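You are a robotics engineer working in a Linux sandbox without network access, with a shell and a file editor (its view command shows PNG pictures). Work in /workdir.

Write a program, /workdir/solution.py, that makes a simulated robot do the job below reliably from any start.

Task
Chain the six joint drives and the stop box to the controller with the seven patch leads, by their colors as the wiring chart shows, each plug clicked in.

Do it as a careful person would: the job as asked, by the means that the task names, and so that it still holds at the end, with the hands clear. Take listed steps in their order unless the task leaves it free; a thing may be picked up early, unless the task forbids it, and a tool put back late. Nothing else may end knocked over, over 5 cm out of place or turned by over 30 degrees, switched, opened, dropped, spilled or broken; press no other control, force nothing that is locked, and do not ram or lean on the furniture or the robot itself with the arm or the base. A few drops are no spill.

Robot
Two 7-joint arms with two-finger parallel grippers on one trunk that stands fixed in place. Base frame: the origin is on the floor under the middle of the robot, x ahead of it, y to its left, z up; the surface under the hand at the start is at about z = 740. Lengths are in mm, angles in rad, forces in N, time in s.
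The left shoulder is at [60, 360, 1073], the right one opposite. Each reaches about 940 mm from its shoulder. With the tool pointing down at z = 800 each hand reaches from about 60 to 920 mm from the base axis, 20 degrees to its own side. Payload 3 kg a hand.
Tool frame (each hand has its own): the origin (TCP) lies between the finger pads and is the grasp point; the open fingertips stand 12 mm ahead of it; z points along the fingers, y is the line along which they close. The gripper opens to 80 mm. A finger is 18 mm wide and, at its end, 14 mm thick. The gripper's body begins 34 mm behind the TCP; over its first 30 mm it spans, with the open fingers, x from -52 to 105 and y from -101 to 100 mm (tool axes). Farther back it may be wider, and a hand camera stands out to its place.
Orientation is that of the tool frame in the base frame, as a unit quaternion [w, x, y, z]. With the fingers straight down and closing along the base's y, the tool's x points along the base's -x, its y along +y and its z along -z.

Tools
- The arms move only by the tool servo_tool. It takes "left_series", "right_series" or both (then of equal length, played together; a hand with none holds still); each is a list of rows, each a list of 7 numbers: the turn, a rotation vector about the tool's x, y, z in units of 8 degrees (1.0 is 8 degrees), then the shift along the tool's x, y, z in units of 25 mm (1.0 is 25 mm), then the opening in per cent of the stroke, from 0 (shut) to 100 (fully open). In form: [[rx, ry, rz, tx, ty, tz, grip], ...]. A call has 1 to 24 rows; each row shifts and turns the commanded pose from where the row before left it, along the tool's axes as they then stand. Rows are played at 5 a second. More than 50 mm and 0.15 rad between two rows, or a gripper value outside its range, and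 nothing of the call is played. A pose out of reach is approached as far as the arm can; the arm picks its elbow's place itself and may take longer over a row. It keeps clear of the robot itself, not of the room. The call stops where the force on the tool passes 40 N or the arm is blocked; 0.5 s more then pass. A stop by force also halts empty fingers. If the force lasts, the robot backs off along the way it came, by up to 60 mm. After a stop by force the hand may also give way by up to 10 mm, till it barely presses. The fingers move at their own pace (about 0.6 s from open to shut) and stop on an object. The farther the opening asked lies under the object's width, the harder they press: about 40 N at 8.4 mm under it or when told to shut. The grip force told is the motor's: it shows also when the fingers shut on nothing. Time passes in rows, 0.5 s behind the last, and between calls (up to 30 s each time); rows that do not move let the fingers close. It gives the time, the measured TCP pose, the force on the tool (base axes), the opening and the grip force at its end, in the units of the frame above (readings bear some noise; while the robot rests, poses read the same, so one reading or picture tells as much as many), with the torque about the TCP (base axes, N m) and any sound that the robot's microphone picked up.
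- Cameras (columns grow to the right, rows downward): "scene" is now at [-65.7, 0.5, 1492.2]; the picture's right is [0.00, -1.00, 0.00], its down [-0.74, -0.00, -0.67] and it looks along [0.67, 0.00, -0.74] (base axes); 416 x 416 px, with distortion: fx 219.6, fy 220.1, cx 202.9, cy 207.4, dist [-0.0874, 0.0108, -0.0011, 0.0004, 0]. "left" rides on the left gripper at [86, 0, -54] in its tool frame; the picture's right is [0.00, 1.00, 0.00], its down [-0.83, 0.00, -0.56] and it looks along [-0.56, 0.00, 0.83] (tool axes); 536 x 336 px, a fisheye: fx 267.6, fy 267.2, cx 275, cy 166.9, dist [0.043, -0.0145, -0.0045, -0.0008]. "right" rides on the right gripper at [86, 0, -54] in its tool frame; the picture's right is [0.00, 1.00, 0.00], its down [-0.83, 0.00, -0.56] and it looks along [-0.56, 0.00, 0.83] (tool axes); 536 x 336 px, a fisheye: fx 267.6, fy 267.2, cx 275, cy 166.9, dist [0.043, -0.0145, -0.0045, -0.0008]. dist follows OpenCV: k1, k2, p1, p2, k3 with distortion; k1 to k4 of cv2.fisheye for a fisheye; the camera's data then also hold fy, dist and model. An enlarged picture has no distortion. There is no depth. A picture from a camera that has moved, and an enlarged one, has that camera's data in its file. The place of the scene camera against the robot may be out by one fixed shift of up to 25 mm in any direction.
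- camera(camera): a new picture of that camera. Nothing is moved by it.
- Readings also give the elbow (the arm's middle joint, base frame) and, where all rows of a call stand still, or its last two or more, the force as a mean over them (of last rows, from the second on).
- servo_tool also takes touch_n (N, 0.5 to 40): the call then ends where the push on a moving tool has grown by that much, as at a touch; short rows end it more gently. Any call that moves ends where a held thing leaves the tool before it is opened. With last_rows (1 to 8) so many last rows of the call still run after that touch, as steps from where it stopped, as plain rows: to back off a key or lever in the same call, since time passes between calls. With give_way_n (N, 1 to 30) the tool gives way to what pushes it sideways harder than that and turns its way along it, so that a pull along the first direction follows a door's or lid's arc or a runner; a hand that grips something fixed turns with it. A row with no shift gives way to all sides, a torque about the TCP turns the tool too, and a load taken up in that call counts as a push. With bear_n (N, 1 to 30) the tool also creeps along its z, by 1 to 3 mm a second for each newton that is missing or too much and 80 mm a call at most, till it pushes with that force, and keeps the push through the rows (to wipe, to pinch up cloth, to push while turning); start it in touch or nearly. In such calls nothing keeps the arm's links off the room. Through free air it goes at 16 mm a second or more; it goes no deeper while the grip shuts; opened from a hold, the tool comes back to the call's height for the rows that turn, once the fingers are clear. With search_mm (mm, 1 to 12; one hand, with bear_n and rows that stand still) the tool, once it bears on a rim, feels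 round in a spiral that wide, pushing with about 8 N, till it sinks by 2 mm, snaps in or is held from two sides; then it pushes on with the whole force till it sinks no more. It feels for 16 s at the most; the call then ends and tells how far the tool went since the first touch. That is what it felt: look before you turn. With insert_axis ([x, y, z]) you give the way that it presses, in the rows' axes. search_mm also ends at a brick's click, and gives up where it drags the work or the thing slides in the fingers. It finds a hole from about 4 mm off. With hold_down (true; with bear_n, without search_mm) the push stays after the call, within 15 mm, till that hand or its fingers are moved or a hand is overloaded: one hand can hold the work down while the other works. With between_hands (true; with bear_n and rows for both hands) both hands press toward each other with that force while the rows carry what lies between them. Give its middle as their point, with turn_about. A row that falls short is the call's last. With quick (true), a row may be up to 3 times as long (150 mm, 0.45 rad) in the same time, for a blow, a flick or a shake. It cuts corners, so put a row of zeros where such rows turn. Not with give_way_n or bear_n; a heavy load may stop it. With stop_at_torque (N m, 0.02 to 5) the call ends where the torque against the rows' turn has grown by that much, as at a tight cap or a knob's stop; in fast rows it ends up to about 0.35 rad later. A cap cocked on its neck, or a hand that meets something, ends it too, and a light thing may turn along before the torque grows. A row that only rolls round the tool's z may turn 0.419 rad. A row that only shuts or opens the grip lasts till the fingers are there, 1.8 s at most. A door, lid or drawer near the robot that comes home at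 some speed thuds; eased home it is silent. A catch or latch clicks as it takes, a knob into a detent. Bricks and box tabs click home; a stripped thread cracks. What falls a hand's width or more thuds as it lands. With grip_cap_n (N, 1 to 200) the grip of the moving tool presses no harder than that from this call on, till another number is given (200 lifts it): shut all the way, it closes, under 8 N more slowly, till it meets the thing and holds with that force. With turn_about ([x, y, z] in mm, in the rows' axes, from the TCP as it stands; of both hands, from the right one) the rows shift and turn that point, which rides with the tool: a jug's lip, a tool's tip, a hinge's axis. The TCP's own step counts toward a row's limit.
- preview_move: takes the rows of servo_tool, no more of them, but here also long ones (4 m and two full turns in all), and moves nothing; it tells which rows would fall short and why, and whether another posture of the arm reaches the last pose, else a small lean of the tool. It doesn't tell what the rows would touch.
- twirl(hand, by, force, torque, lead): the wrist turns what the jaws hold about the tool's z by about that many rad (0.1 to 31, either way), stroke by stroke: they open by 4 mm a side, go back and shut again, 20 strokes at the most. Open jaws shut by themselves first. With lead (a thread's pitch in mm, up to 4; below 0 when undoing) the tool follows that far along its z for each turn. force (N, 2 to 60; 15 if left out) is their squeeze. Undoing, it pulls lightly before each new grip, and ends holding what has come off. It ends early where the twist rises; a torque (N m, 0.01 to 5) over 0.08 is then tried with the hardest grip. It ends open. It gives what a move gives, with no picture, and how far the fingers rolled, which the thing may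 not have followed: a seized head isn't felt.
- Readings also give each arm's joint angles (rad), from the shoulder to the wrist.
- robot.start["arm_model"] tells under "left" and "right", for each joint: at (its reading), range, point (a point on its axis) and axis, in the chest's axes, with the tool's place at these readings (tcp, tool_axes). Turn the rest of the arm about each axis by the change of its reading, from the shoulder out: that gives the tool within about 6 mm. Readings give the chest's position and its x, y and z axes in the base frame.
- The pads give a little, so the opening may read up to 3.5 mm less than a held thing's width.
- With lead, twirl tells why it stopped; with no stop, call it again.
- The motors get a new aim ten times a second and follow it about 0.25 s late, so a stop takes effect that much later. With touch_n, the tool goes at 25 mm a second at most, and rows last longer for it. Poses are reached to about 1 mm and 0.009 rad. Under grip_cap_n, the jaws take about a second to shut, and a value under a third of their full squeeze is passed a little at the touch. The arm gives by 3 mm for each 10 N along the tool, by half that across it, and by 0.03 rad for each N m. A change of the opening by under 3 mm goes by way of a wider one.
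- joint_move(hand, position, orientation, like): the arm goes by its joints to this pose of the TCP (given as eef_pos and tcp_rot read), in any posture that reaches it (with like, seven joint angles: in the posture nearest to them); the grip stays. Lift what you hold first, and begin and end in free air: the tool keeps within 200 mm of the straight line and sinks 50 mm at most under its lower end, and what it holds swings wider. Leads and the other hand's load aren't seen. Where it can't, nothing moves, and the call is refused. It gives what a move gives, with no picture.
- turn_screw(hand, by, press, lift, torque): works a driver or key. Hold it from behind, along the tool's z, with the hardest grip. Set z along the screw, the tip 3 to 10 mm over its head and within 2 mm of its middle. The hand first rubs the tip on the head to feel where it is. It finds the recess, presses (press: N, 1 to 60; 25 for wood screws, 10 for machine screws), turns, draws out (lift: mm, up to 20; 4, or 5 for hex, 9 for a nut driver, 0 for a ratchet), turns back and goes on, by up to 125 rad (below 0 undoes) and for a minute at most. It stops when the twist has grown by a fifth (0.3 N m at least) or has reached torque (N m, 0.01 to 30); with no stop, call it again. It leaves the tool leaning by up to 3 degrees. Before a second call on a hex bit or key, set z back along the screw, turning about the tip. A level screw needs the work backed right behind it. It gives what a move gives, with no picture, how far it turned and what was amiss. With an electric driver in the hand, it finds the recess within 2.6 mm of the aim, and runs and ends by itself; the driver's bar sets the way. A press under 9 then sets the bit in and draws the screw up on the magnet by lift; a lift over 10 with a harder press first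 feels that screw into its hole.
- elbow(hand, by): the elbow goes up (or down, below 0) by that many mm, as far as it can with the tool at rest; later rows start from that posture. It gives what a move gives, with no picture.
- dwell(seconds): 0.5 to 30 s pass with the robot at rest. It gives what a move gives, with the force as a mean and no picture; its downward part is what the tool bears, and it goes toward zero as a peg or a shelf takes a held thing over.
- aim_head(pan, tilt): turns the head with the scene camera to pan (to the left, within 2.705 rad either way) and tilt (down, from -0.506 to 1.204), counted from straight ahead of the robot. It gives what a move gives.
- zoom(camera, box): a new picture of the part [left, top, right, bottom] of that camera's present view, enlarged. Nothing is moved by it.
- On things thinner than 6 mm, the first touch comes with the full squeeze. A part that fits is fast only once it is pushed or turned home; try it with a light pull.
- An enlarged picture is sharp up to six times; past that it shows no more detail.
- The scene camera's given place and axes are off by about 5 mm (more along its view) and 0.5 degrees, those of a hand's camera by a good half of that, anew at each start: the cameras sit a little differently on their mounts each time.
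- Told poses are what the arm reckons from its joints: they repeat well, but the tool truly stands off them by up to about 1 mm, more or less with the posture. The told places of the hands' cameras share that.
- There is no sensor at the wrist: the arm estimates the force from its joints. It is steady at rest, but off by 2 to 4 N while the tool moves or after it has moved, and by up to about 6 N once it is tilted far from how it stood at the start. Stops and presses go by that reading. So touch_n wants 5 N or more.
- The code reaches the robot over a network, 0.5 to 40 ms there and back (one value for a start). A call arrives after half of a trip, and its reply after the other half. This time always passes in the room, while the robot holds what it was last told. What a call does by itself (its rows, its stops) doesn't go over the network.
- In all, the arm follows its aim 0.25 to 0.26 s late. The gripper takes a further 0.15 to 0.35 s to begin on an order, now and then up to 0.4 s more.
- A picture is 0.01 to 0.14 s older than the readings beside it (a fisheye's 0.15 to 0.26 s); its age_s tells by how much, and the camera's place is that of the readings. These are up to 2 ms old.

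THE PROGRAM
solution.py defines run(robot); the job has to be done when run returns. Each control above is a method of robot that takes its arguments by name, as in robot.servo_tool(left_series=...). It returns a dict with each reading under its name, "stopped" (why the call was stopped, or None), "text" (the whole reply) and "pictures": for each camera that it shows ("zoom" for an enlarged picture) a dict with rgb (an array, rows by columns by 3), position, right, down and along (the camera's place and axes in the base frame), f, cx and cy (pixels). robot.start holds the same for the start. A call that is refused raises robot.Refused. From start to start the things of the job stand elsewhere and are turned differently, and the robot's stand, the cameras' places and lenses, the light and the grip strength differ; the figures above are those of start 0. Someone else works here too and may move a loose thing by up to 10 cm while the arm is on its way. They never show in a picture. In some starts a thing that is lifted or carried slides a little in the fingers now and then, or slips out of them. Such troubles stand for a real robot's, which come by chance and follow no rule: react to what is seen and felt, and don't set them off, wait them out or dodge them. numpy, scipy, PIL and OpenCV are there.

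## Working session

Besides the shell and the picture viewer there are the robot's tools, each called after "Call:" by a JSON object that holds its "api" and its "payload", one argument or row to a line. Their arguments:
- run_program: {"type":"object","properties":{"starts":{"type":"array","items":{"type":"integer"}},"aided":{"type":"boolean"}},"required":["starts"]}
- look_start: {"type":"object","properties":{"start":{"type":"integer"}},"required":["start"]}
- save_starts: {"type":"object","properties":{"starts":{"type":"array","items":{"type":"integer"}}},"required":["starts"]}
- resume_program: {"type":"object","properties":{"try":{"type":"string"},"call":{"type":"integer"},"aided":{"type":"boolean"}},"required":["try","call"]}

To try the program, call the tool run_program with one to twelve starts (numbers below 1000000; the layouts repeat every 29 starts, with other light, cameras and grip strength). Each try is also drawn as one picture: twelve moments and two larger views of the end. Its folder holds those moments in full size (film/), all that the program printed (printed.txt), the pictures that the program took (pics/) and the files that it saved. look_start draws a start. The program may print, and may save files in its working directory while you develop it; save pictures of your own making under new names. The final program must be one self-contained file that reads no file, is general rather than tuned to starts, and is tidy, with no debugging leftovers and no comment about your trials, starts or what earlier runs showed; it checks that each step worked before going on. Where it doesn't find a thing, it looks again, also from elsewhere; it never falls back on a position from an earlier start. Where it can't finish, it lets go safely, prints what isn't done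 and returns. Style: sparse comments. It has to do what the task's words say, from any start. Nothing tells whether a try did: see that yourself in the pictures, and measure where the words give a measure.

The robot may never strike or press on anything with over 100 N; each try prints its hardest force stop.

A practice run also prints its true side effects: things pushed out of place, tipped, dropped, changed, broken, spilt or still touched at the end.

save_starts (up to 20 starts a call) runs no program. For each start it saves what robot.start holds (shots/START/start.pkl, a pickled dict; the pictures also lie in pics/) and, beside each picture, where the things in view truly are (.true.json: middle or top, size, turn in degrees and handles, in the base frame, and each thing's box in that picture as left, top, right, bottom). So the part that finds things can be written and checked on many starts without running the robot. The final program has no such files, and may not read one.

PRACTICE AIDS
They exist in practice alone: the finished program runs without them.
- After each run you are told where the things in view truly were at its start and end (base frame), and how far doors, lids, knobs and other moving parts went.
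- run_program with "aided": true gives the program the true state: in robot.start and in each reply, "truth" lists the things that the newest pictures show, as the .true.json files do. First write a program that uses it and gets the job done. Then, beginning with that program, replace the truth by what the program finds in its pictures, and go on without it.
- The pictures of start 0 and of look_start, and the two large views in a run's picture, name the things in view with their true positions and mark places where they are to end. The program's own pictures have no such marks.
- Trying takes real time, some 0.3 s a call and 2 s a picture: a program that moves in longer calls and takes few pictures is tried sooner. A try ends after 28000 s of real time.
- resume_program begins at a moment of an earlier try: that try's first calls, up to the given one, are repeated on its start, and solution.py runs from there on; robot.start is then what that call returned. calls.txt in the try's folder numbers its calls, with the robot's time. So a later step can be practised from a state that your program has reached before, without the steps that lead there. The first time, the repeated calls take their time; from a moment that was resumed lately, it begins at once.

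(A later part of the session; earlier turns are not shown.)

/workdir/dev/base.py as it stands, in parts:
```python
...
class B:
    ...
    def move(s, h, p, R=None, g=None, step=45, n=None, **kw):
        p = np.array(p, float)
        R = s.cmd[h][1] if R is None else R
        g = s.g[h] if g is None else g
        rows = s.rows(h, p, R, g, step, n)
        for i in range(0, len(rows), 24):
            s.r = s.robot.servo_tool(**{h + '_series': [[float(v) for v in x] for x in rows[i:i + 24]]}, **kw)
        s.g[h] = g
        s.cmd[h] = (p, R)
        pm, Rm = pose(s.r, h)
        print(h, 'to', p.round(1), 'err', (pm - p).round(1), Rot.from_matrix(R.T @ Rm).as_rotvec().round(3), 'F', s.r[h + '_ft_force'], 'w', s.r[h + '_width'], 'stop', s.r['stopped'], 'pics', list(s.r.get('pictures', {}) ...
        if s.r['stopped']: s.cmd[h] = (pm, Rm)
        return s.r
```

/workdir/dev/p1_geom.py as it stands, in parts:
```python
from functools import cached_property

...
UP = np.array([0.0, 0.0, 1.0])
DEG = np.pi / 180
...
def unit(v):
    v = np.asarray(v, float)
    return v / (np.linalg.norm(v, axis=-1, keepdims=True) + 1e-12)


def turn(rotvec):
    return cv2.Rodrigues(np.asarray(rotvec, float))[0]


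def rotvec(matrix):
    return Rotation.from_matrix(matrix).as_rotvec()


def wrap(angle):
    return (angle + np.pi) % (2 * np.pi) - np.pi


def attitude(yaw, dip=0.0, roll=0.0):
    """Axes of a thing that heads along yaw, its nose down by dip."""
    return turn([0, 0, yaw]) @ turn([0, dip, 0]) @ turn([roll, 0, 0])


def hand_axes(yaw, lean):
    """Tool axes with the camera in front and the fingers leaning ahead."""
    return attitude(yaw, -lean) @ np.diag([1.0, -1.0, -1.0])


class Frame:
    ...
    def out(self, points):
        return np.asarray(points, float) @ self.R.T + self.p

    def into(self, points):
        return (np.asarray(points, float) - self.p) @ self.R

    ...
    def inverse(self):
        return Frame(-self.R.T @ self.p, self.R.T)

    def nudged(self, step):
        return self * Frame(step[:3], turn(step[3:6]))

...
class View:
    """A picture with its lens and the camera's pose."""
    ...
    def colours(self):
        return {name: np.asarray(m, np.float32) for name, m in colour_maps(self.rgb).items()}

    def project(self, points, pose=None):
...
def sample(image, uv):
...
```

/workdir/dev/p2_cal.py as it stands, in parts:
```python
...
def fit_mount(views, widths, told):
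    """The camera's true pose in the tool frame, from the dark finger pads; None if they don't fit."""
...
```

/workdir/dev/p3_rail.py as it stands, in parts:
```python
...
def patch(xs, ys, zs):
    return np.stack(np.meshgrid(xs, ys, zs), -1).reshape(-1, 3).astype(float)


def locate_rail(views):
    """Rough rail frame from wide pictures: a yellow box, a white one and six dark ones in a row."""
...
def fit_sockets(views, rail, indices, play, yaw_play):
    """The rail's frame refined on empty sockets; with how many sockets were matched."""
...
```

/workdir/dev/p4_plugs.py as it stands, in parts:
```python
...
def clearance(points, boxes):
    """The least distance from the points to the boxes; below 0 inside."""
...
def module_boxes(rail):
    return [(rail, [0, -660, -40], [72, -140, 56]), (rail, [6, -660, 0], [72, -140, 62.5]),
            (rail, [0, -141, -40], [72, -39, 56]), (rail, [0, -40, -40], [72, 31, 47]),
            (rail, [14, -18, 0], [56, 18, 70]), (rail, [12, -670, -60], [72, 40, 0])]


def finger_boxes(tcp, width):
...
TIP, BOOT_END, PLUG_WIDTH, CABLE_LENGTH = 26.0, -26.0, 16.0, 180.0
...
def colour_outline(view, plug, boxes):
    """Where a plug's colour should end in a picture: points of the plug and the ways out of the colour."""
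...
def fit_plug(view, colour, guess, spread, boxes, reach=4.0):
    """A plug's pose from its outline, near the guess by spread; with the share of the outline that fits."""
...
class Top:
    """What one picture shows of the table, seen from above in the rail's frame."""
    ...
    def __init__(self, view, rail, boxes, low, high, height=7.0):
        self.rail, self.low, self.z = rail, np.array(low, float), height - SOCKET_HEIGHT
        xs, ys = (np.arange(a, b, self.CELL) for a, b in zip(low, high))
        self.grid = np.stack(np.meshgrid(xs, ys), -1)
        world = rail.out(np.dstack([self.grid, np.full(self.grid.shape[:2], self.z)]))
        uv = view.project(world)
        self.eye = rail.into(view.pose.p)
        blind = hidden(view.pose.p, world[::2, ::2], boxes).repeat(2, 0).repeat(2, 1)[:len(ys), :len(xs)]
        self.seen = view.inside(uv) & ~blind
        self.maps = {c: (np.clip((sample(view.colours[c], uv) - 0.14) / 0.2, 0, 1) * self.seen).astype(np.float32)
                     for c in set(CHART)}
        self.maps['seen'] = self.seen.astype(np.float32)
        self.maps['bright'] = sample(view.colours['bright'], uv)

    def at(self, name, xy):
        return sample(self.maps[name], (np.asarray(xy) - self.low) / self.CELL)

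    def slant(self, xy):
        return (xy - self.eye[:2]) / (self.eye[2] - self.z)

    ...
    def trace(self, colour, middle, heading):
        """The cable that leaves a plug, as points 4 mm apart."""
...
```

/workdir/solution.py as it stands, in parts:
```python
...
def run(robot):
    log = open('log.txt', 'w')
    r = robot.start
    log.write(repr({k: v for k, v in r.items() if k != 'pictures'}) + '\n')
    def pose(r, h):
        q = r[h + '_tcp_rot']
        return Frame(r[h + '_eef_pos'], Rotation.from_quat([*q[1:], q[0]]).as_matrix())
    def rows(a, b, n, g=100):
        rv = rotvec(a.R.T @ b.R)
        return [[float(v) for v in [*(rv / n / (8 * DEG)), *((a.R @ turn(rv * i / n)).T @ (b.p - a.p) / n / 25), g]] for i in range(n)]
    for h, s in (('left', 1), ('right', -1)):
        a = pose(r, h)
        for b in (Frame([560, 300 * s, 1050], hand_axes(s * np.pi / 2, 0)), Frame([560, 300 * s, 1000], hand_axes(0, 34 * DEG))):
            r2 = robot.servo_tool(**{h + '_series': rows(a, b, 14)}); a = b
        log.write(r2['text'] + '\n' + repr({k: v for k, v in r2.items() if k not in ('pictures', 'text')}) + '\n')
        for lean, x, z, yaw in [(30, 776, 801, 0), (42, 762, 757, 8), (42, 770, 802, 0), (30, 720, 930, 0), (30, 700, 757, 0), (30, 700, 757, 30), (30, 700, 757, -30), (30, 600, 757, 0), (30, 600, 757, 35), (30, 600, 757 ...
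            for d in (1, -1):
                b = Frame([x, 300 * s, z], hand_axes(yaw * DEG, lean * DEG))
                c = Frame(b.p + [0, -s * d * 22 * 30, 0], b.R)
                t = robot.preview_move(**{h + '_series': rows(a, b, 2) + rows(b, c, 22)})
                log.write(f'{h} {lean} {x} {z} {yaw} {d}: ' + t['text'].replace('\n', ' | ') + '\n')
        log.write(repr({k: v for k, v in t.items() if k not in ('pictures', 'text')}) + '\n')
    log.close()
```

```bash
cd /workdir
cat > dev/p5_leads.py <<'EOF'


# ---------------------------------------------------------------- loose leads

def on_table(xy, heading):
    """A plug lying flat, in the rail's frame."""
    return Frame([xy[0], xy[1], 7 - SOCKET_HEIGHT], attitude(heading))


class Lead:
    """A lead on the table, in the rail's frame: its plugs (the left one first) and the points that it covers."""

    def __init__(self, top, colour, plugs, cable, merit):
        self.colour, self.merit = colour, merit
        self.plugs = sorted(plugs, key=lambda plug: -sum(plug.p[:2] @ p.R[:2, 1] for p in plugs))
        along = np.arange(BOOT_END, TIP, 2.0)
        radius = np.where(along > 13, 6.0, np.where(along > -15, 8.0, 4.5))
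        cable = ndimage.zoom(cable, (2, 1), order=1)
        self.points = np.vstack([p.out(patch(along, [0], [0]))[:, :2] for p in plugs] + [cable])
        self.radius = np.r_[np.tile(radius, len(plugs)), np.full(len(cable), 2.4)]
        self.gaps = (1 - top.at(colour, self.points)) * (self.radius != 6.0) * top.at('seen', self.points)
        self.middle = self.points.mean(0)
        self.tidy = False
        if len(plugs) == 2:
            left, right = self.plugs
            self.tidy = left.into(right.p)[1] < -22 and abs(wrap(left.yaw - right.yaw)) < 60 * DEG

    def lies_on(self, other):
        apart = np.linalg.norm(self.points[:, None] - other.points, axis=2)
        hides = other.gaps[(apart < self.radius[:, None]).any(0)].sum()
        return hides > self.gaps[(apart < other.radius).any(1)].sum() + 0.5

    def within(self, frame, low, high):
        """Which of its points reach into a rectangle of that frame."""
        local = frame.into(np.c_[self.points, np.full(len(self.points), frame.p[2])])[:, :2]
        return np.linalg.norm(local - np.clip(local, low, high), axis=1) < self.radius


def leads_in(top):
    leads = []
    for colour in sorted(set(CHART)):
        found = [f for f in top.plugs(colour) if np.linalg.norm(top.slant(f[1])) < 1.1]
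        plugs = [on_table(middle, heading) for _, middle, heading in found]
        cables = [top.trace(colour, middle, heading) for _, middle, heading in found]
        pairs = []
        for i, cable in enumerate(cables):
            for j, plug in enumerate(plugs):
                apart = np.linalg.norm(cable[30:] - plug.out([BOOT_END, 0, 0])[:2], axis=1)
                if i != j and apart.min() < 12:
                    path = cable[:31 + apart.argmin()]
                    pairs.append((min(found[i][0], found[j][0]) + top.at(colour, path).mean(), i, j, path))
        free = set(range(len(plugs)))
        for merit, i, j, path in sorted(pairs, key=lambda pair: -pair[0]):
            if {i, j} <= free and merit > 1.1:
                free -= {i, j}
                leads.append(Lead(top, colour, [plugs[i], plugs[j]], path, merit + 1))
        for i in free:
            shown = np.nonzero(top.at(colour, cables[i]) > 0.5)[0]
            if found[i][0] > 0.7 and len(shown) > 5:
                leads.append(Lead(top, colour, [plugs[i]], cables[i][:shown[-1] + 1], found[i][0]))
    for lead in leads:
        lead.merit -= 0.5 * np.linalg.norm(top.slant(lead.middle))
    return leads


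def merge_leads(leads):
    """Each lead once, from the picture that shows it best."""
    kept = []
    for lead in sorted(leads, key=lambda lead: -lead.merit):
        others = [k.points for k in kept if k.colour == lead.colour]
        if not others or np.mean(np.linalg.norm(lead.points[:, None] - np.vstack(others), axis=2).min(1) < 9) < 0.6:
            kept.append(lead)
    return kept
EOF
cat > dev/p6_arm.py <<'EOF'


# ---------------------------------------------------------------- arms

class Trouble(Exception):
    """A step didn't work; the job lets go, looks again and goes on."""


def hand_points(width):
    """Points on the side of the hand that can meet things, in the tool frame."""
    corners = np.array([(30, -90), (76, -61), (96, -48), (110, -68), (90, -81)], float)
    camera = [(x, y, z) for a, b in zip(corners, corners[1:]) for x, z in np.linspace(a, b, 7) for y in (-13, 0, 13)]
    across = np.linspace(-100, 100, 26)
    fingers = [patch([-9, 0, 9], [s * (width / 2 + y) for y in ys], zs) for s in (1, -1)
               for ys, zs in (((0, 7, 14), (12, 3, -6)), ((4, 12, 20), (-14,)), ((4, 15, 26), (-22, -30)))]
    return np.vstack([camera, patch(np.linspace(-20, 20, 6), across, [-34]), patch([-31, 31], across, [-60, -80, -100]),
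                      patch([-52, -28], [-15, 0, 15], [-41, -80]), *fingers])


class Arm:
    def __init__(self, robot, name):
        self.robot, self.name, self.side = robot, name, 1 if name == 'left' else -1
        start = robot.start
        self.read(start)
        self.aim, self.opening = self.tcp, 80.0
        self.lens = View(start['pictures'][name])
        self.mount = self.told = self.tcp.inverse() * self.lens.pose
        chest = Frame(start['chest position'], np.array(start['chest axes']).T)
        self.shoulder = chest.out(start['arm_model'][name]['point'][1])
        self.posture = None

    def read(self, reply):
        w, x, y, z = reply[self.name + '_tcp_rot']
        self.tcp = Frame(reply[self.name + '_eef_pos'], Rotation.from_quat([x, y, z, w]).as_matrix())
        self.width, self.joints = reply[self.name + '_width'], reply[self.name + '_joint angles']
        self.force = np.array(reply.get(self.name + '_mean force', reply[self.name + '_ft_force']))
        self.reply = reply

    def spare_reach(self, tcp):
        flange = tcp.into(self.shoulder) + [0, 0, 207]
        return 719 - np.hypot(flange[2], np.hypot(*flange[:2]) - 88)

    def off(self, goal):
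        """How far the tool is from a pose, a turn counted at 100 mm."""
        return np.linalg.norm(self.tcp.p - goal.p) + 100 * np.linalg.norm(rotvec(self.tcp.R.T @ goal.R))

    def play(self, rows, **options):
        series = [[*map(float, row), float(self.opening / 0.8)] for row in rows]
        self.read(self.robot.servo_tool(**{self.name + '_series': series}, **options))
        if self.reply['stopped'] or 'bear_n' in options:
            self.aim = self.tcp
        return self.reply['stopped']

    def move(self, *goals, opening=None, step=40.0, settle=False, **options):
        """Straight lines through the goals; gives the reason if it was stopped."""
        self.opening = self.opening if opening is None else opening
        rows = []
        for goal in goals:
            shift, twist = goal.p - self.aim.p, rotvec(self.aim.R.T @ goal.R)
            n = int(max(np.linalg.norm(shift) / step, np.linalg.norm(twist) / (step * 0.0035))) + 1
            rows += [[*(twist / n / (8 * DEG)), *(shift / n / 25 @ self.aim.R @ turn(twist * i / n))] for i in range(n)]
            self.aim = goal
        rows += [[0] * 6] * (2 * settle)
        for i in range(0, len(rows), 24):
            stopped = self.play(rows[i:i + 24], **options)
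            if stopped:
                note(self.name, 'STOP', stopped, self.tcp.p, self.force)  #DEV
                return stopped
        note(self.name, 'at', self.aim.p, 'err', self.tcp.p - self.aim.p, rotvec(self.aim.R.T @ self.tcp.R) / DEG, 'F', self.force, 'w', self.width, 'j', np.array(self.joints), self.reply.get('heard', ''))  #DEV
        return None

    def go(self, *goals, **options):
        """A move that has to arrive."""
        stopped = self.move(*goals, **options)
        if stopped or self.off(goals[-1]) > 9:
            self.aim = self.tcp
            raise Trouble(f'the {self.name} hand did not arrive ({stopped or "out of reach"})')

    def swing(self, goal):
        """By the joints, in free air, back into the arm's usual posture."""
        x, y, z, w = Rotation.from_matrix(goal.R).as_quat()
        try:
            self.read(self.robot.joint_move(hand=self.name, position=goal.p.tolist(), like=self.posture,
                                            orientation=[float(v) for v in (w, x, y, z)]))
            self.aim = self.tcp
        except self.robot.Refused as e:
            note('swing refused', e)  #DEV
        self.go(goal, opening=80, settle=True)

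    def set_opening(self, opening):
        self.opening = opening
        self.play([[0] * 6] * 2)
        note(self.name, 'opening', opening, 'w', self.width, 'F', self.force, self.reply['stopped'])  #DEV

    def look(self, point=None, size=336):
        """A picture of the hand's camera: all of it, or a square of size pixels round a point, enlarged."""
        if point is None:
            picture = self.robot.camera(camera=self.name)['pictures'][self.name]
        else:
            middle = self.lens.project(self.tcp.into(point), self.mount)
            corner = np.clip(np.round(middle - size / 2), 0, np.array(self.lens.light.shape[::-1]) - size)
            box = [int(v) for v in (*corner, *(corner + size))]
            picture = self.robot.zoom(camera=self.name, box=box)['pictures']['zoom']
        view = View(picture)
        view.tcp = view.pose * self.told.inverse()
        view.pose = view.tcp * self.mount
        view.fingers = finger_boxes(view.tcp, self.width)
        keep_view(self, view, picture)  #DEV
        return view

    def calibrate(self):
        views, widths = [], []
        for opening, size in ((80, 280), (20, 140)):
            self.move(self.aim, opening=opening)
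            self.move(self.aim, settle=True)
            views.append(self.look(self.tcp.out([0, 0, 3]), size))
            widths.append(min(self.width, 80))
        mount = fit_mount(views, widths, self.told)
        self.mount = mount or self.mount
        note(self.name, 'mount', self.mount.p, 'told', self.told.p, mount is not None)  #DEV
        return mount is not None
EOF
cat > dev/p7_job.py <<'EOF'


# ---------------------------------------------------------------- the job

LEAN, STEEP_LEAN = 30 * DEG, 42 * DEG
CARRY_HEIGHT = 115.0            # of the tool over the sockets, so that the other plug hangs clear of all
STRIP = 140.0                   # depth of the strip before the sockets that has to be clear
FLAT = [6, 6, 2.5, 0.15, 0.15, 0.2]
HELD = [10, 0.6, 6, 0.02, 0.3, 0.03]


class Job:
    def __init__(self, robot):
        self.robot = robot
        self.arms = [Arm(robot, 'left'), Arm(robot, 'right')]
        self.rail = None
        self.seated = [False] * (2 * len(CHART))
        self.leads, self.tops = [], []
        self.failures = []

    # ---- places

    def pose(self, x, y, z, yaw=0.0, lean=LEAN):
        return self.rail * Frame([x, y, z], hand_axes(yaw, lean))

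    def home(self, index, rail=None):
        """A plug that sits in that socket."""
        return (rail or self.rail) * Frame([-13, SOCKET_Y[index], 0], np.eye(3))

    def plug_boxes(self, but=None):
        return [box for i, seated in enumerate(self.seated) if seated and i != but
                for box in ((self.home(i), [-15, -8, -7], [13, 8, 7]), (self.home(i), [-26, -4.5, -4.5], [-15, 4.5, 4.5]))]

    def room(self, tcp, width, but=None):
        """How far the hand stays from the modules, the seated plugs and the table."""
        table = (self.rail, [-2000, -2000, -500], [2000, 2000, -SOCKET_HEIGHT])
        return clearance(tcp.out(hand_points(width)), module_boxes(self.rail) + self.plug_boxes(but) + [table])

    def raised(self, tcp, height=CARRY_HEIGHT):
        return Frame([*tcp.p[:2], max(tcp.p[2], self.rail.p[2] + height)], tcp.R)

    def post(self, arm):
        """Where the hand's camera overlooks its half of the table."""
        return self.pose(-270, -300 + 205 * arm.side, 335, 0, 22 * DEG)

    def travel(self, arm, goal, **options):
        """Up, across and down, the other arm out of the way."""
        other = self.arms[arm.side > 0]
        aside = Frame([500, 480 * other.side, 1130], hand_axes(0, 20 * DEG))
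        if other.off(aside) > 20:
            other.go(self.raised(other.aim, 200), aside, step=48)
        if np.linalg.norm(goal.p[:2] - arm.aim.p[:2]) > 5:
            arm.go(self.raised(arm.aim), self.raised(goal), goal, **options)
        else:
            arm.go(goal, **options)

    # ---- looking

    def get_ready(self):
        for arm in self.arms:
            arm.go(Frame([560, 300 * arm.side, 1050], hand_axes(arm.side * np.pi / 2, 0)),
                   Frame([560, 300 * arm.side, 1050], hand_axes(0, 20 * DEG)), step=42)
            arm.posture = arm.joints
        for x, y, z in ((620, -40, 990), (560, -40, 1060), (600, 110, 1030), (600, -190, 1030)):
            for arm in sorted(self.arms, key=lambda arm: -arm.side * y):
                arm.go(Frame([x, y + 210 * arm.side, z], hand_axes(0, STEEP_LEAN)), opening=80)
                if arm.mount is arm.told:
                    arm.calibrate()
                    arm.go(arm.aim, opening=80, settle=True)
            views = [arm.look() for arm in self.arms]
            rail, score = locate_rail(views)
            rail, matched = fit_sockets(views, rail, list(range(len(SOCKET_Y))), 8, 0.02)
            note('rail', rail.p, rail.yaw, score, matched)  #DEV
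            if score > 0.75 and matched >= 5:
                self.rail = rail
                return True
        return False

    def top_of(self, view, low, high, height=7.0):
        seated = [(frame, np.array(a) - 3, np.array(b) + 3) for frame, a, b in self.plug_boxes()]
        return Top(view, self.rail, view.fingers + module_boxes(self.rail) + seated, low, high, height)

    def survey(self, shift=(0, 0, 0)):
        self.tops = []
        posts = [Frame(self.post(arm).p + shift, self.post(arm).R) for arm in self.arms]
        for arm, post in zip(self.arms, posts):
            if arm.aim.p[2] < self.rail.p[2] + 200:
                arm.go(self.raised(arm.aim), Frame(self.raised(arm.aim, 220).p - [60, 0, 0], arm.aim.R), step=48)
        for arm, post in sorted(zip(self.arms, posts), key=lambda pair: pair[0].side * pair[0].aim.p[1]):
            arm.go(post, opening=80, step=48, settle=True)
        for arm in self.arms:
            view = arm.look((arm.tcp * arm.mount).out([0, 0, 400]))
            self.tops.append(self.top_of(view, [-500, -830], [0, 210]))
        self.leads = merge_leads([lead for top in self.tops for lead in leads_in(top)])
        keep_survey(self)  #DEV

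    def sight_sockets(self, arm, index):
        """The rail as this hand sees it from near that socket."""
        y = SOCKET_Y[index] - 25
        empty = [i for i, at in enumerate(SOCKET_Y) if abs(at - y) < 90 and not (self.seated + [False])[i]]
        for x, dy, z in ((-130, 0, 50), (-160, -20, 70), (-110, 20, 60)):
            self.travel(arm, self.pose(x, y + dy, z, 0, STEEP_LEAN), settle=True)
            view = arm.look(self.rail.out([0, y - 10, 0]), 240)
            rail, matched = fit_sockets([view], self.rail, empty, 4, 0.004)
            note('sockets', index, empty, matched, self.rail.into(self.home(index, rail).p) - self.rail.into(self.home(index).p))  #DEV
            if matched >= 1:
                return rail
        raise Trouble(f'{SOCKET_NAMES[index]} was not seen')

    def sight_plug(self, arm, lead, plug):
        """The plug's pose from close by, if the lead still lies as it did."""
        middle = np.mean([p.p for p in lead.plugs + [plug]], axis=0)
        yaw = np.clip(wrap(2 * plug.yaw) / 2, -0.5, 0.5)
        x, y = middle[:2] - 75 * attitude(yaw)[:2, 0]
        self.travel(arm, self.pose(min(x, -90), y, 65, yaw), opening=34, settle=True)
        view = arm.look(self.rail.out(middle), 230)
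        top = self.top_of(view, middle[:2] - 90, middle[:2] + 90)
        found = [on_table(xy, heading) for _, xy, heading in top.plugs(lead.colour)]

        def again(p):
            return [f for f in found if np.linalg.norm(f.p - p.p) < 12 and abs(wrap(f.yaw - p.yaw)) < 0.6]

        visible = [p for p in lead.plugs if p is plug or top.at('seen', p.out(patch([-26, 0, 26], [-9, 9], [0]))[:, :2]).min() > 0.9]
        if not again(plug) or (lead.tidy and not all(again(p) for p in visible)):
            raise Trouble(f'the {lead.colour} lead is no longer where it was')
        return self.best_fit(view, lead.colour, self.rail * again(plug)[0], FLAT, [(0, 0), (0.3, 0), (-0.3, 0), (0, 0.2)])[0]

    def best_fit(self, view, colour, guess, spread, turns, but=None):
        boxes = view.fingers + module_boxes(self.rail) + self.plug_boxes(but)
        best = guess, 0.0
        for roll, dip in turns:
            fit = fit_plug(view, colour, guess.nudged([0, 0, 0, roll, dip, 0]), spread, boxes)
            best = fit if fit[1] > best[1] else best
            if best[1] > 0.96:
                break
        keep_fit(self, view, best, boxes)  #DEV
        return best if best[1] > 0.6 else (guess, 0.0)

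    def sight_held(self, arm, colour, held):
        """The held plug's pose in the tool frame."""
        if abs(arm.width - (PLUG_WIDTH - 0.9)) > 1.3:
            raise Trouble('the plug is not held by its sides')
        view = arm.look(arm.tcp.out(held.p), 190)
        guess = view.tcp * held

        def contrast(plug):
            points, n, px = colour_outline(view, plug, view.fingers)
            uv, image = view.project(plug.out(points)), view.colours[colour]
            return np.sum(sample(image, uv - 1.5 * px * n) - sample(image, uv + 1.5 * px * n))

        guess = max((guess.nudged([x, 0, 0, 0, 0, 0]) for x in np.arange(-16, 16.1, 2)), key=contrast)
        plug, quality = self.best_fit(view, colour, guess, HELD, [(0, dip) for dip in (0, 0.2, -0.2, 0.5, -0.5)])
        if quality < 0.75:
            raise Trouble('the held plug was not seen well')
        return view.tcp.inverse() * plug

    # ---- gripping

    def plan_grip(self, arm, plug, lead=None):
        """(cost, tool pose, opening) for a plug given in the rail's frame; None where the hand can't get at it."""
        plans = []
        for lean, off, back, opening in product((LEAN, STEEP_LEAN), (0, 10, -10, 20, -20), (4, 8, 12), (34, 24)):
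            plans.append((3 * (lean != LEAN) + abs(off) / 4 + (back - 4) / 2 + (opening < 30), lean, off, back, opening))
        best = None
        heading = plug.yaw if abs(plug.yaw) < 65 * DEG else wrap(2 * plug.yaw) / 2
        for cost, lean, off, back, opening in sorted(plans):
            if (best and cost >= best[0]) or (opening < 30 and abs(off) > 10):
                continue
            spot = Frame(plug.out([-back, 0, 0]), attitude(heading + off * DEG))
            height = max(spot.p[2], 7 - SOCKET_HEIGHT) + 10.3
            for other in self.leads:
                under = other.within(spot, [-13, -opening / 2 - 15], [12, opening / 2 + 15])
                if other is lead:
                    under &= np.abs(plug.into(np.c_[other.points, 0 * other.radius])[:, 1]) > 7
                cost += 20 * np.any(under & (other.radius > 4))
                if np.any(under):
                    height, cost = max(height, 20.3 - SOCKET_HEIGHT), cost + 2
            if abs(heading) > 65 * DEG or heading != plug.yaw:
                lean = lean - LEAN + 10 * DEG
            tcp = self.pose(*spot.p[:2], height, spot.yaw, lean)
            if (not best or cost < best[0]) and arm.spare_reach(tcp) > 15 and self.room(tcp, opening) > 1.5:
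                best = cost, tcp, opening
        return best

    def grip(self, arm, tcp, opening):
        """Comes down on a plug and shuts; gives the plug's rough pose in the tool frame."""
        above = Frame(tcp.p + 26 * UP, tcp.R)
        if self.rail.into(tcp.p)[0] > -70:
            above.p -= 6 * self.rail.R[:, 0]
        arm.go(Frame(above.p + 30 * UP, tcp.R), above, opening=opening, step=25)
        arm.move(tcp, step=5, touch_n=14)
        if arm.off(tcp) > 6:
            raise Trouble('the fingers met something beside the plug')
        arm.set_opening(0)
        if not 11 < arm.width < 19:
            raise Trouble('the fingers missed the plug')

    def pick_up(self, arm, lead, plug):
        """Lifts a lead by that plug; gives the plug's pose in the tool frame."""
        seen = self.sight_plug(arm, lead, plug)
        plan = self.plan_grip(arm, self.rail.inverse() * seen, lead)
        if not plan:
            raise Trouble(f'the {lead.colour} plug is out of reach')
        note('grip plan', plan[0], plan[1].p, plan[2], 'room', self.room(plan[1], plan[2]))  #DEV
        self.grip(arm, *plan[1:])
        held = self.squared(arm.tcp.inverse() * seen)
        back = 25 * (self.rail.into(seen.p)[0] > -90)
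        arm.go(Frame(arm.aim.p + 12 * UP - back * self.rail.R[:, 0], arm.aim.R), step=15)
        arm.go(self.raised(arm.aim), step=25)
        return held

    @staticmethod
    def squared(held):
        """The plug's pose once the pads have centred and turned it."""
        x = unit(held.R[:, 0] * [1, 0, 1])
        y = np.array([0, np.sign(held.R[1, 1]), 0])
        return Frame(held.p * [1, 0, 1], np.c_[x, y, np.cross(x, y)])

    def let_go(self, arm):
        arm.set_opening(min(arm.width + 13, 80))
        arm.go(Frame(arm.aim.p + 45 * UP - 15 * self.rail.R[:, 0], arm.aim.R), step=20)

    # ---- clearing the way

    def free_place(self, arm, lead, plug, wanted_by):
        """Where that plug can be laid with its lead behind the strip, clear of all else."""
        low, high = np.array([-115, -90]), np.array([40, 38])
        if plug is not lead.plugs[0]:
            low[1], high[1] = -high[1], -low[1]
        best = None
        for x, y, _ in patch(np.arange(-STRIP - 45, -345, -15), np.arange(20, -640, -12), [0]):
            tcp = self.pose(x, y, 17 - SOCKET_HEIGHT)
            cost = 0.15 * np.hypot(x - plug.p[0], y - plug.p[1]) - 0.3 * x + 2 * max(70 - wanted_by.spare_reach(tcp), 0)
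            if arm.spare_reach(tcp) < 35 or (best and cost >= best[0]):
                continue
            place = on_table((x, y), 0)
            cost += 40 * sum(other.within(place, low, high).sum() for other in self.leads if other is not lead)
            if not best or cost < best[0]:
                best = cost, place
        return best[1]

    def lay_down(self, arm, held, place):
        level = self.rail * place * held.inverse()
        yaw = (self.rail.inverse() * level).yaw
        level.p += UP * max(1.0, 1.5 - self.room(level, arm.width))
        self.travel(arm, Frame(level.p + 60 * UP + 20 * self.rail.R[:, 0], level.R), step=30)
        arm.go(Frame(level.p + 8 * UP, level.R), step=15)
        arm.move(level, step=4, touch_n=10)
        self.let_go(arm)

    def best_hold(self, lead, arms):
        """The arm and the plug by which a lead is best lifted."""
        options = []
        for arm, plug in product(arms, lead.plugs):
            plan = self.plan_grip(arm, plug, lead)
            if plan:
                cost = plan[0] + (plug is not lead.plugs[0]) - min(arm.spare_reach(plan[1]), 100) / 30
                options.append((cost, arm, plug))
        if not options:
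            raise Trouble(f'no hand can get at a {lead.colour} lead')
        return min(options, key=lambda option: option[0])[1:]

    def user_of(self, lead):
        """The arm that is to plug that lead in."""
        waiting = [k for k, colour in enumerate(CHART) if colour == lead.colour and not self.seated[2 * k]] or [0]
        rank = sum(other.colour == lead.colour and other.middle[1] > lead.middle[1] for other in self.leads)
        tcp = self.pose(-17, SOCKET_Y[2 * waiting[min(rank, len(waiting) - 1)]], 10)
        return max(self.arms, key=lambda arm: arm.spare_reach(tcp))

    def put_aside(self, lead):
        for _ in self.leads:
            lead = next((other for other in self.leads if other is not lead and other.lies_on(lead)), lead)
        arm, plug = self.best_hold(lead, self.arms)
        place = self.free_place(arm, lead, plug, self.user_of(lead))
        note('PARK', lead.colour, arm.name, plug.p, plug.yaw / DEG, '->', place.p)  #DEV
        held = self.pick_up(arm, lead, plug)
        self.lay_down(arm, held, place)

    # ---- plugging in

    def insert(self, arm, index, rail, held):
        """Pushes the held plug home; gives the rail as the seated plug tells it."""
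        colour, ahead = CHART[index // 2], rail.R[:, 0]
        for attempt in range(3):
            hover = self.home(index, rail).nudged([-48, 0, 0, 0, 0, 0]) * held.inverse()
            arm.go(hover, step=20, settle=True)
            held = self.sight_held(arm, colour, held)
            goal = self.home(index, rail) * held.inverse()
            note('held', held.p, 'lean', np.arcsin(goal.R[:, 2] @ ahead) / DEG, 'room', self.room(goal, 29))  #DEV
            if self.room(goal, 29) < 1:
                raise Trouble('the plug sits badly in the fingers')
            arm.go(Frame(goal.p - 30 * ahead, goal.R), step=10)
            arm.move(Frame(goal.p - 17 * ahead, goal.R), step=5, touch_n=8)
            arm.play([[0] * 6] * 10, bear_n=20, search_mm=5, insert_axis=(ahead @ arm.aim.R).tolist())
            reached = self.home(index, rail).into(arm.tcp.out(held.p))
            note('PUSH', index, 'reached', reached, 'heard', arm.reply.get('heard'), 'went', [v for k, v in arm.reply.items() if 'went' in k], arm.reply['stopped'], 'F', arm.force, 'w', arm.width, 't', arm.reply['clock'])  #DEV
            if 'snap' in str(arm.reply.get('heard')) and reached[0] > -5:
                self.seated[index] = True
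                self.let_go(arm)
                return rail.nudged([*reached, 0, 0, 0])
            arm.go(Frame(arm.aim.p - 20 * ahead, arm.aim.R), step=8)
        raise Trouble(f'the plug did not click into {SOCKET_NAMES[index]}')

    def first_plug(self, k):
        index = 2 * k
        self.survey()
        goal = self.pose(-17, SOCKET_Y[index], 10)
        arms = [arm for arm in self.arms if arm.spare_reach(goal) > 30]
        options = []
        for lead in self.leads:
            if lead.colour == CHART[k]:
                in_strip = lead.points[:, 0].max() > -STRIP
                cost = -0.02 * lead.middle[1] - 15 * in_strip + 25 * any(o.lies_on(lead) for o in self.leads if o is not lead)
                options.append((cost + 40, lead, None))
                for arm in arms:
                    plan = lead.tidy and abs(lead.plugs[0].yaw) < 65 * DEG and self.plan_grip(arm, lead.plugs[0], lead)
                    if plan and plan[0] < 20:
                        spare = min(arm.spare_reach(goal), arm.spare_reach(plan[1]), 120)
                        options.append((cost + plan[0] - spare / 20, lead, arm))
        if not options:
            raise Trouble(f'no loose {CHART[k]} lead was found')
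        _, lead, arm = min(options, key=lambda option: option[0])
        rail_frame = Frame([0, 0, 0], np.eye(3))
        for other in self.leads:
            in_way = other.within(rail_frame, [-STRIP, SOCKET_Y[index] - 120], [0, SOCKET_Y[index] + 35]).any()
            if other is not lead and (in_way or other.lies_on(lead)):
                return self.put_aside(other)
        if arm is None:
            return self.put_aside(lead)
        note('LEAD', k, lead.colour, arm.name, lead.plugs[0].p, lead.plugs[0].yaw / DEG)  #DEV
        rail = self.sight_sockets(arm, index)
        held = self.pick_up(arm, lead, lead.plugs[0])
        over = self.home(index, rail).nudged([-48, 0, 0, 0, 0, 0]) * held.inverse()
        self.travel(arm, self.raised(over), step=30)
        dev_peek(self, arm)  #DEV
        rail = self.insert(arm, index, rail, held)
        self.second_plug(k, arm, rail)

    def find_hanging(self, arm, index):
        """The free plug of the lead whose other plug is in."""
        y = SOCKET_Y[index - 1] - 50
        for dx, dy, z in ((0, 0, 50), (-40, -40, 90), (-40, 50, 90)):
            arm.go(self.pose(-100 + dx, y + dy, z, 0, 34 * DEG), opening=36, settle=True)
            view = arm.look(self.rail.out([-40, y, -30]), 240)
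            top = self.top_of(view, [-150, y - 110], [10, y + 110], 12)
            for _, xy, heading in sorted(top.plugs(CHART[index // 2]), key=lambda f: np.hypot(f[1][0] + 30, f[1][1] - y)):
                guess = self.rail * Frame([*xy, top.z], attitude(heading, 0.25))
                plug, quality = self.best_fit(view, CHART[index // 2], guess, [6, 6, 6, 0.3, 0.25, 0.2],
                                              [(0.15, 0), (0, -0.2), (-0.2, 0), (0.45, 0.2)])
                if quality > 0.75:
                    return self.rail.inverse() * plug
        raise Trouble(f'the free plug for {SOCKET_NAMES[index]} was not found')

    def second_plug(self, k, arm=None, rail=None):
        index = 2 * k + 1
        need = self.pose(-30, SOCKET_Y[index] - 30, 17 - SOCKET_HEIGHT, 0.15, STEEP_LEAN)
        if arm is None or arm.spare_reach(need) < 20:
            arm = max(self.arms, key=lambda arm: arm.spare_reach(need))
            rail = self.sight_sockets(arm, index)
        plug = self.find_hanging(arm, index)
        flat = on_table(plug.p[:2] + 14 * max(-plug.R[2, 0], 0) * plug.R[:2, 0], plug.yaw)
        plans = []
        for back, yaw, up in product((2, 5, 8, 11, 14), (8, 0, 16), (0, 2)):
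            x, y, z = flat.out([-back, 0, 10.3 + up])
            tcp = self.pose(x, y, z, yaw * DEG, STEEP_LEAN)
            if self.room(tcp, 36) > 1.5:
                plans.append((back + abs(yaw - 8) / 3 + 2 * up, tcp))
        if not plans:
            raise Trouble(f'the free plug for {SOCKET_NAMES[index]} lies out of reach')
        cost, tcp = min(plans, key=lambda plan: plan[0])
        note('second', index, 'plug', plug.p - [0, SOCKET_Y[index - 1], 0], 'cost', cost, 'tcp', self.rail.into(tcp.p), 'room', self.room(tcp, 36))  #DEV
        self.grip(arm, tcp, 36)
        held = self.squared(arm.tcp.inverse() * self.rail * flat)
        arm.go(Frame(arm.aim.p - 22 * rail.R[:, 0] + 2 * UP, arm.aim.R), step=8)
        self.insert(arm, index, rail, held)

    def recover(self):
        for arm in self.arms:
            if arm.aim.p[2] < self.rail.p[2] + 200:
                arm.set_opening(max(arm.opening, min(arm.width + 13, 80)))
                arm.move(Frame(arm.aim.p + 60 * UP - 20 * self.rail.R[:, 0], arm.aim.R), step=20)
                arm.move(self.raised(arm.aim))

    def work(self):
        while not all(self.seated) and len(self.failures) < 4:
            index = self.seated.index(False)
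            try:
                (self.second_plug if index % 2 else self.first_plug)(index // 2)
            except Trouble as trouble:
                note('TROUBLE', trouble)  #DEV
                self.failures.append(str(trouble))
                self.recover()
        self.survey()


def run(robot):
    job = Job(robot)
    dev_start(job)  #DEV
    if not job.get_ready():
        print('Nothing is done: the rail with the modules was not found.')
        return
    job.work()
    print(job.seated, job.failures)
EOF
cat > dev/devtools.py <<'EOF'


np.set_printoptions(precision=2, suppress=True, linewidth=250)
import pickle, time
DEV = {'n': 0, 'job': None, 'views': []}


def note(*a):
    job = DEV['job']
    t = max(arm.reply['clock'] for arm in job.arms) if job else 0
    with open('log.txt', 'a') as f:
        print(f'[{t:6.1f}]', *[(f'{v:.2f}' if isinstance(v, float) else v) for v in a], file=f)


def dev_start(job):
    DEV['job'] = job


def keep_view(arm, view, picture):
    DEV['n'] += 1
    view.n = DEV['n']
    DEV['views'].append({'n': view.n, 'arm': arm.name, 'pose': (view.pose.p, view.pose.R), 'tcp': (view.tcp.p, view.tcp.R), 'width': arm.width, 'position': list(picture['position']), 'f': picture['f'],
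                         'rail': None if DEV['job'].rail is None else (DEV['job'].rail.p, DEV['job'].rail.R), 'seated': list(DEV['job'].seated), 'clock': arm.reply['clock']})
    pickle.dump(DEV['views'], open('views.pkl', 'wb'))
    note('view', view.n, arm.name, 'tcp-told', view.tcp.p - arm.tcp.p, 'f', round(picture['f']))


def keep_fit(job, view, best, boxes):
    plug, q = best
    local = job.rail.inverse() * plug
    truth = [t for arm in job.arms for t in arm.reply.get('truth', []) if 'plug' in t['name'] and np.linalg.norm(np.array(t['centre']) - plug.p) < 15]
    note('fit', view.n, 'q', float(q), 'world', plug.p, 'ypr', Rotation.from_matrix(local.R).as_euler('ZYX', degrees=True), *[('truth', t['centre'], t['yaw'] + 90, t['tilt']) for t in truth[:1]])
    im = np.ascontiguousarray(view.rgb[:, :, ::-1]).astype(np.uint8)
    for u in view.project(plug.out(colour_outline(view, plug, boxes)[0])):
        cv2.circle(im, (int(round(u[0])), int(round(u[1]))), 1, (0, 255, 0), -1)
    cv2.imwrite(f'fit{view.n:03d}.jpg', im)


def keep_survey(job):
    t = job.tops[0]
    im = np.zeros(t.seen.shape + (3,), np.float32)
    for top in job.tops:
        im = np.maximum(im, np.dstack([top.maps['blue'], top.maps['yellow'], np.maximum(top.maps['red'], top.maps['yellow'])]) * 180 + 50 * top.seen[..., None])
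    im = np.ascontiguousarray(im.astype(np.uint8))
    px = lambda xy: tuple(int(round(a)) for a in (xy[:2] - t.low) / t.CELL)
    for lead in job.leads:
        for p in lead.points[::2]:
            cv2.circle(im, px(p), 0, (0, 255, 0) if lead.tidy else (255, 0, 255), 1)
        cv2.circle(im, px(lead.plugs[0].p), 3, (255, 255, 255), -1)
    cv2.imwrite(f'survey{DEV["n"]:03d}.png', np.ascontiguousarray(im.transpose(1, 0, 2)[::-1, ::-1]))
    note('survey', DEV['n'], ' '.join(f"{l.colour[0]}{len(l.plugs)}{'' if l.tidy else '?'}({l.plugs[0].p[0]:.0f},{l.plugs[0].p[1]:.0f},{l.plugs[0].yaw / DEG:.0f})" for l in sorted(job.leads, key=lambda l: -l.middle[1])),
         'over:', [(a.colour, b.colour) for a in job.leads for b in job.leads if a is not b and a.lies_on(b)])


def dev_peek(job, arm):
    if 'truth' in arm.reply:
        r = job.robot.camera(camera='scene')
        note('peek', arm.tcp.p, [(t['name'][0], t['centre'], t.get('yaw'), t.get('tilt')) for t in r['truth'] if t['centre'][2] > 800 and 'plug' in t['name']])
EOF
cat > dev/build.py <<'EOF'
import sys,glob,re
mode=sys.argv[1] if len(sys.argv)>1 else 'dev'
s=''.join(open(f).read() for f in sorted(glob.glob('/workdir/dev/p[0-9]_*.py')))
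if mode=='final':
    s=''.join(l for l in s.splitlines(True) if not l.rstrip().endswith('#DEV'))
else:
    s+=open('/workdir/dev/devtools.py').read()
    for extra in sys.argv[2:]: s+='\n\n'+open(extra).read()
open('/workdir/solution.py','w').write(s)
compile(s,'solution.py','exec'); print(len(s.splitlines()),'lines')
EOF
sed -i 's/^from functools import cached_property$/from functools import cached_property\nfrom itertools import product/' dev/p1_geom.py
sed -i 's/- 0.14) \/ 0.2, 0, 1)/- 0.16) \/ 0.2, 0, 1)/' dev/p4_plugs.py
python3 dev/build.py dev
```

```text
1171 lines
```

Call:
{"api": "run_program", "payload": {
  "starts": [0],
  "aided": true
}}

```text
start 0: the program crashed; ended at 421 s after 292 calls; force stops 0; side effects: none; picture: runs/011_start0/film.png
truly, at the start (base frame, mm): red patch lead middle [573.0, 53.0, 743.0]; red plug middle [644.0, 70.0, 747.0], turned -97.0 degrees; red plug middle [638.0, 20.0, 747.0], turned -97.0 degrees; blue patch lead middle [584.0, 254.0, 743.0]; blue plug middle [652.0, 282.0, 747.0], turned -87.0 degrees; blue plug middle [655.0, 232.0, 747.0], turned -87.0 degrees; blue patch lead middle [596.0, -54.0, 743.0]; blue plug middle [664.0, -26.0, 747.0], turned -87.0 degrees; blue plug middle [666.0, -76.0, 747.0], turned -87.0 degrees; blue patch lead middle [650.0, -264.0, 743.0]; blue plug middle [724.0, -267.0, 747.0], turned -112.0 degrees; blue plug middle [705.0, -313.0, 747.0], turned -112.0 degrees; yellow patch lead middle [660.0, 354.0, 743.0]; yellow plug middle [714.0, 405.0, 747.0], turned -66.0 degrees; yellow plug middle [734.0, 359.0, 747.0], turned -66.0 degrees; yellow patch lead middle [663.0, 84.0, 745.0]
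truly, at the end (base frame, mm): red patch lead middle [711.0, 330.0, 784.0]; red plug middle [779.0, 362.0, 791.0], turned -89.0 degrees; red plug middle [780.0, 296.0, 792.0], turned -90.0 degrees; blue patch lead middle [711.0, 134.0, 787.0]; blue plug middle [780.0, 156.0, 792.0], turned -90.0 degrees; blue plug middle [780.0, 110.0, 792.0], turned -90.0 degrees; blue patch lead middle [711.0, 225.0, 785.0]; blue plug middle [780.0, 249.0, 792.0], turned -90.0 degrees; blue plug middle [780.0, 196.0, 792.0], turned -90.0 degrees; blue patch lead middle [711.0, 48.0, 787.0]; blue plug middle [780.0, 70.0, 792.0], turned -90.0 degrees; blue plug middle [780.0, 24.0, 792.0], turned -90.0 degrees; yellow patch lead middle [710.0, -38.0, 787.0]; yellow plug middle [780.0, -16.0, 792.0], turned -90.0 degrees; yellow plug middle [780.0, -62.0, 792.0], turned -90.0 degrees; yellow patch lead middle [729.0, 415.0, 749.0]
Traceback (most recent call last):
  File "solution.py", line 1112, in run
    job.work()
    ~~~~~~~~^^
  File "solution.py", line 1103, in work
    self.survey()
    ~~~~~~~~~~~^^
  File "solution.py", line 800, in survey
    arm.go(post, opening=80, step=48, settle=True)
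    ~~~~~~^^^^^^^^^^^^^^^^^^^^^^^^^^^^^^^^^^^^^^^^
  File "solution.py", line 666, in go
    raise Trouble(f'the {self.name} hand did not arrive ({stopped or "out of reach"})')
<run_path>.Trouble: the right hand did not arrive (out of reach)
```

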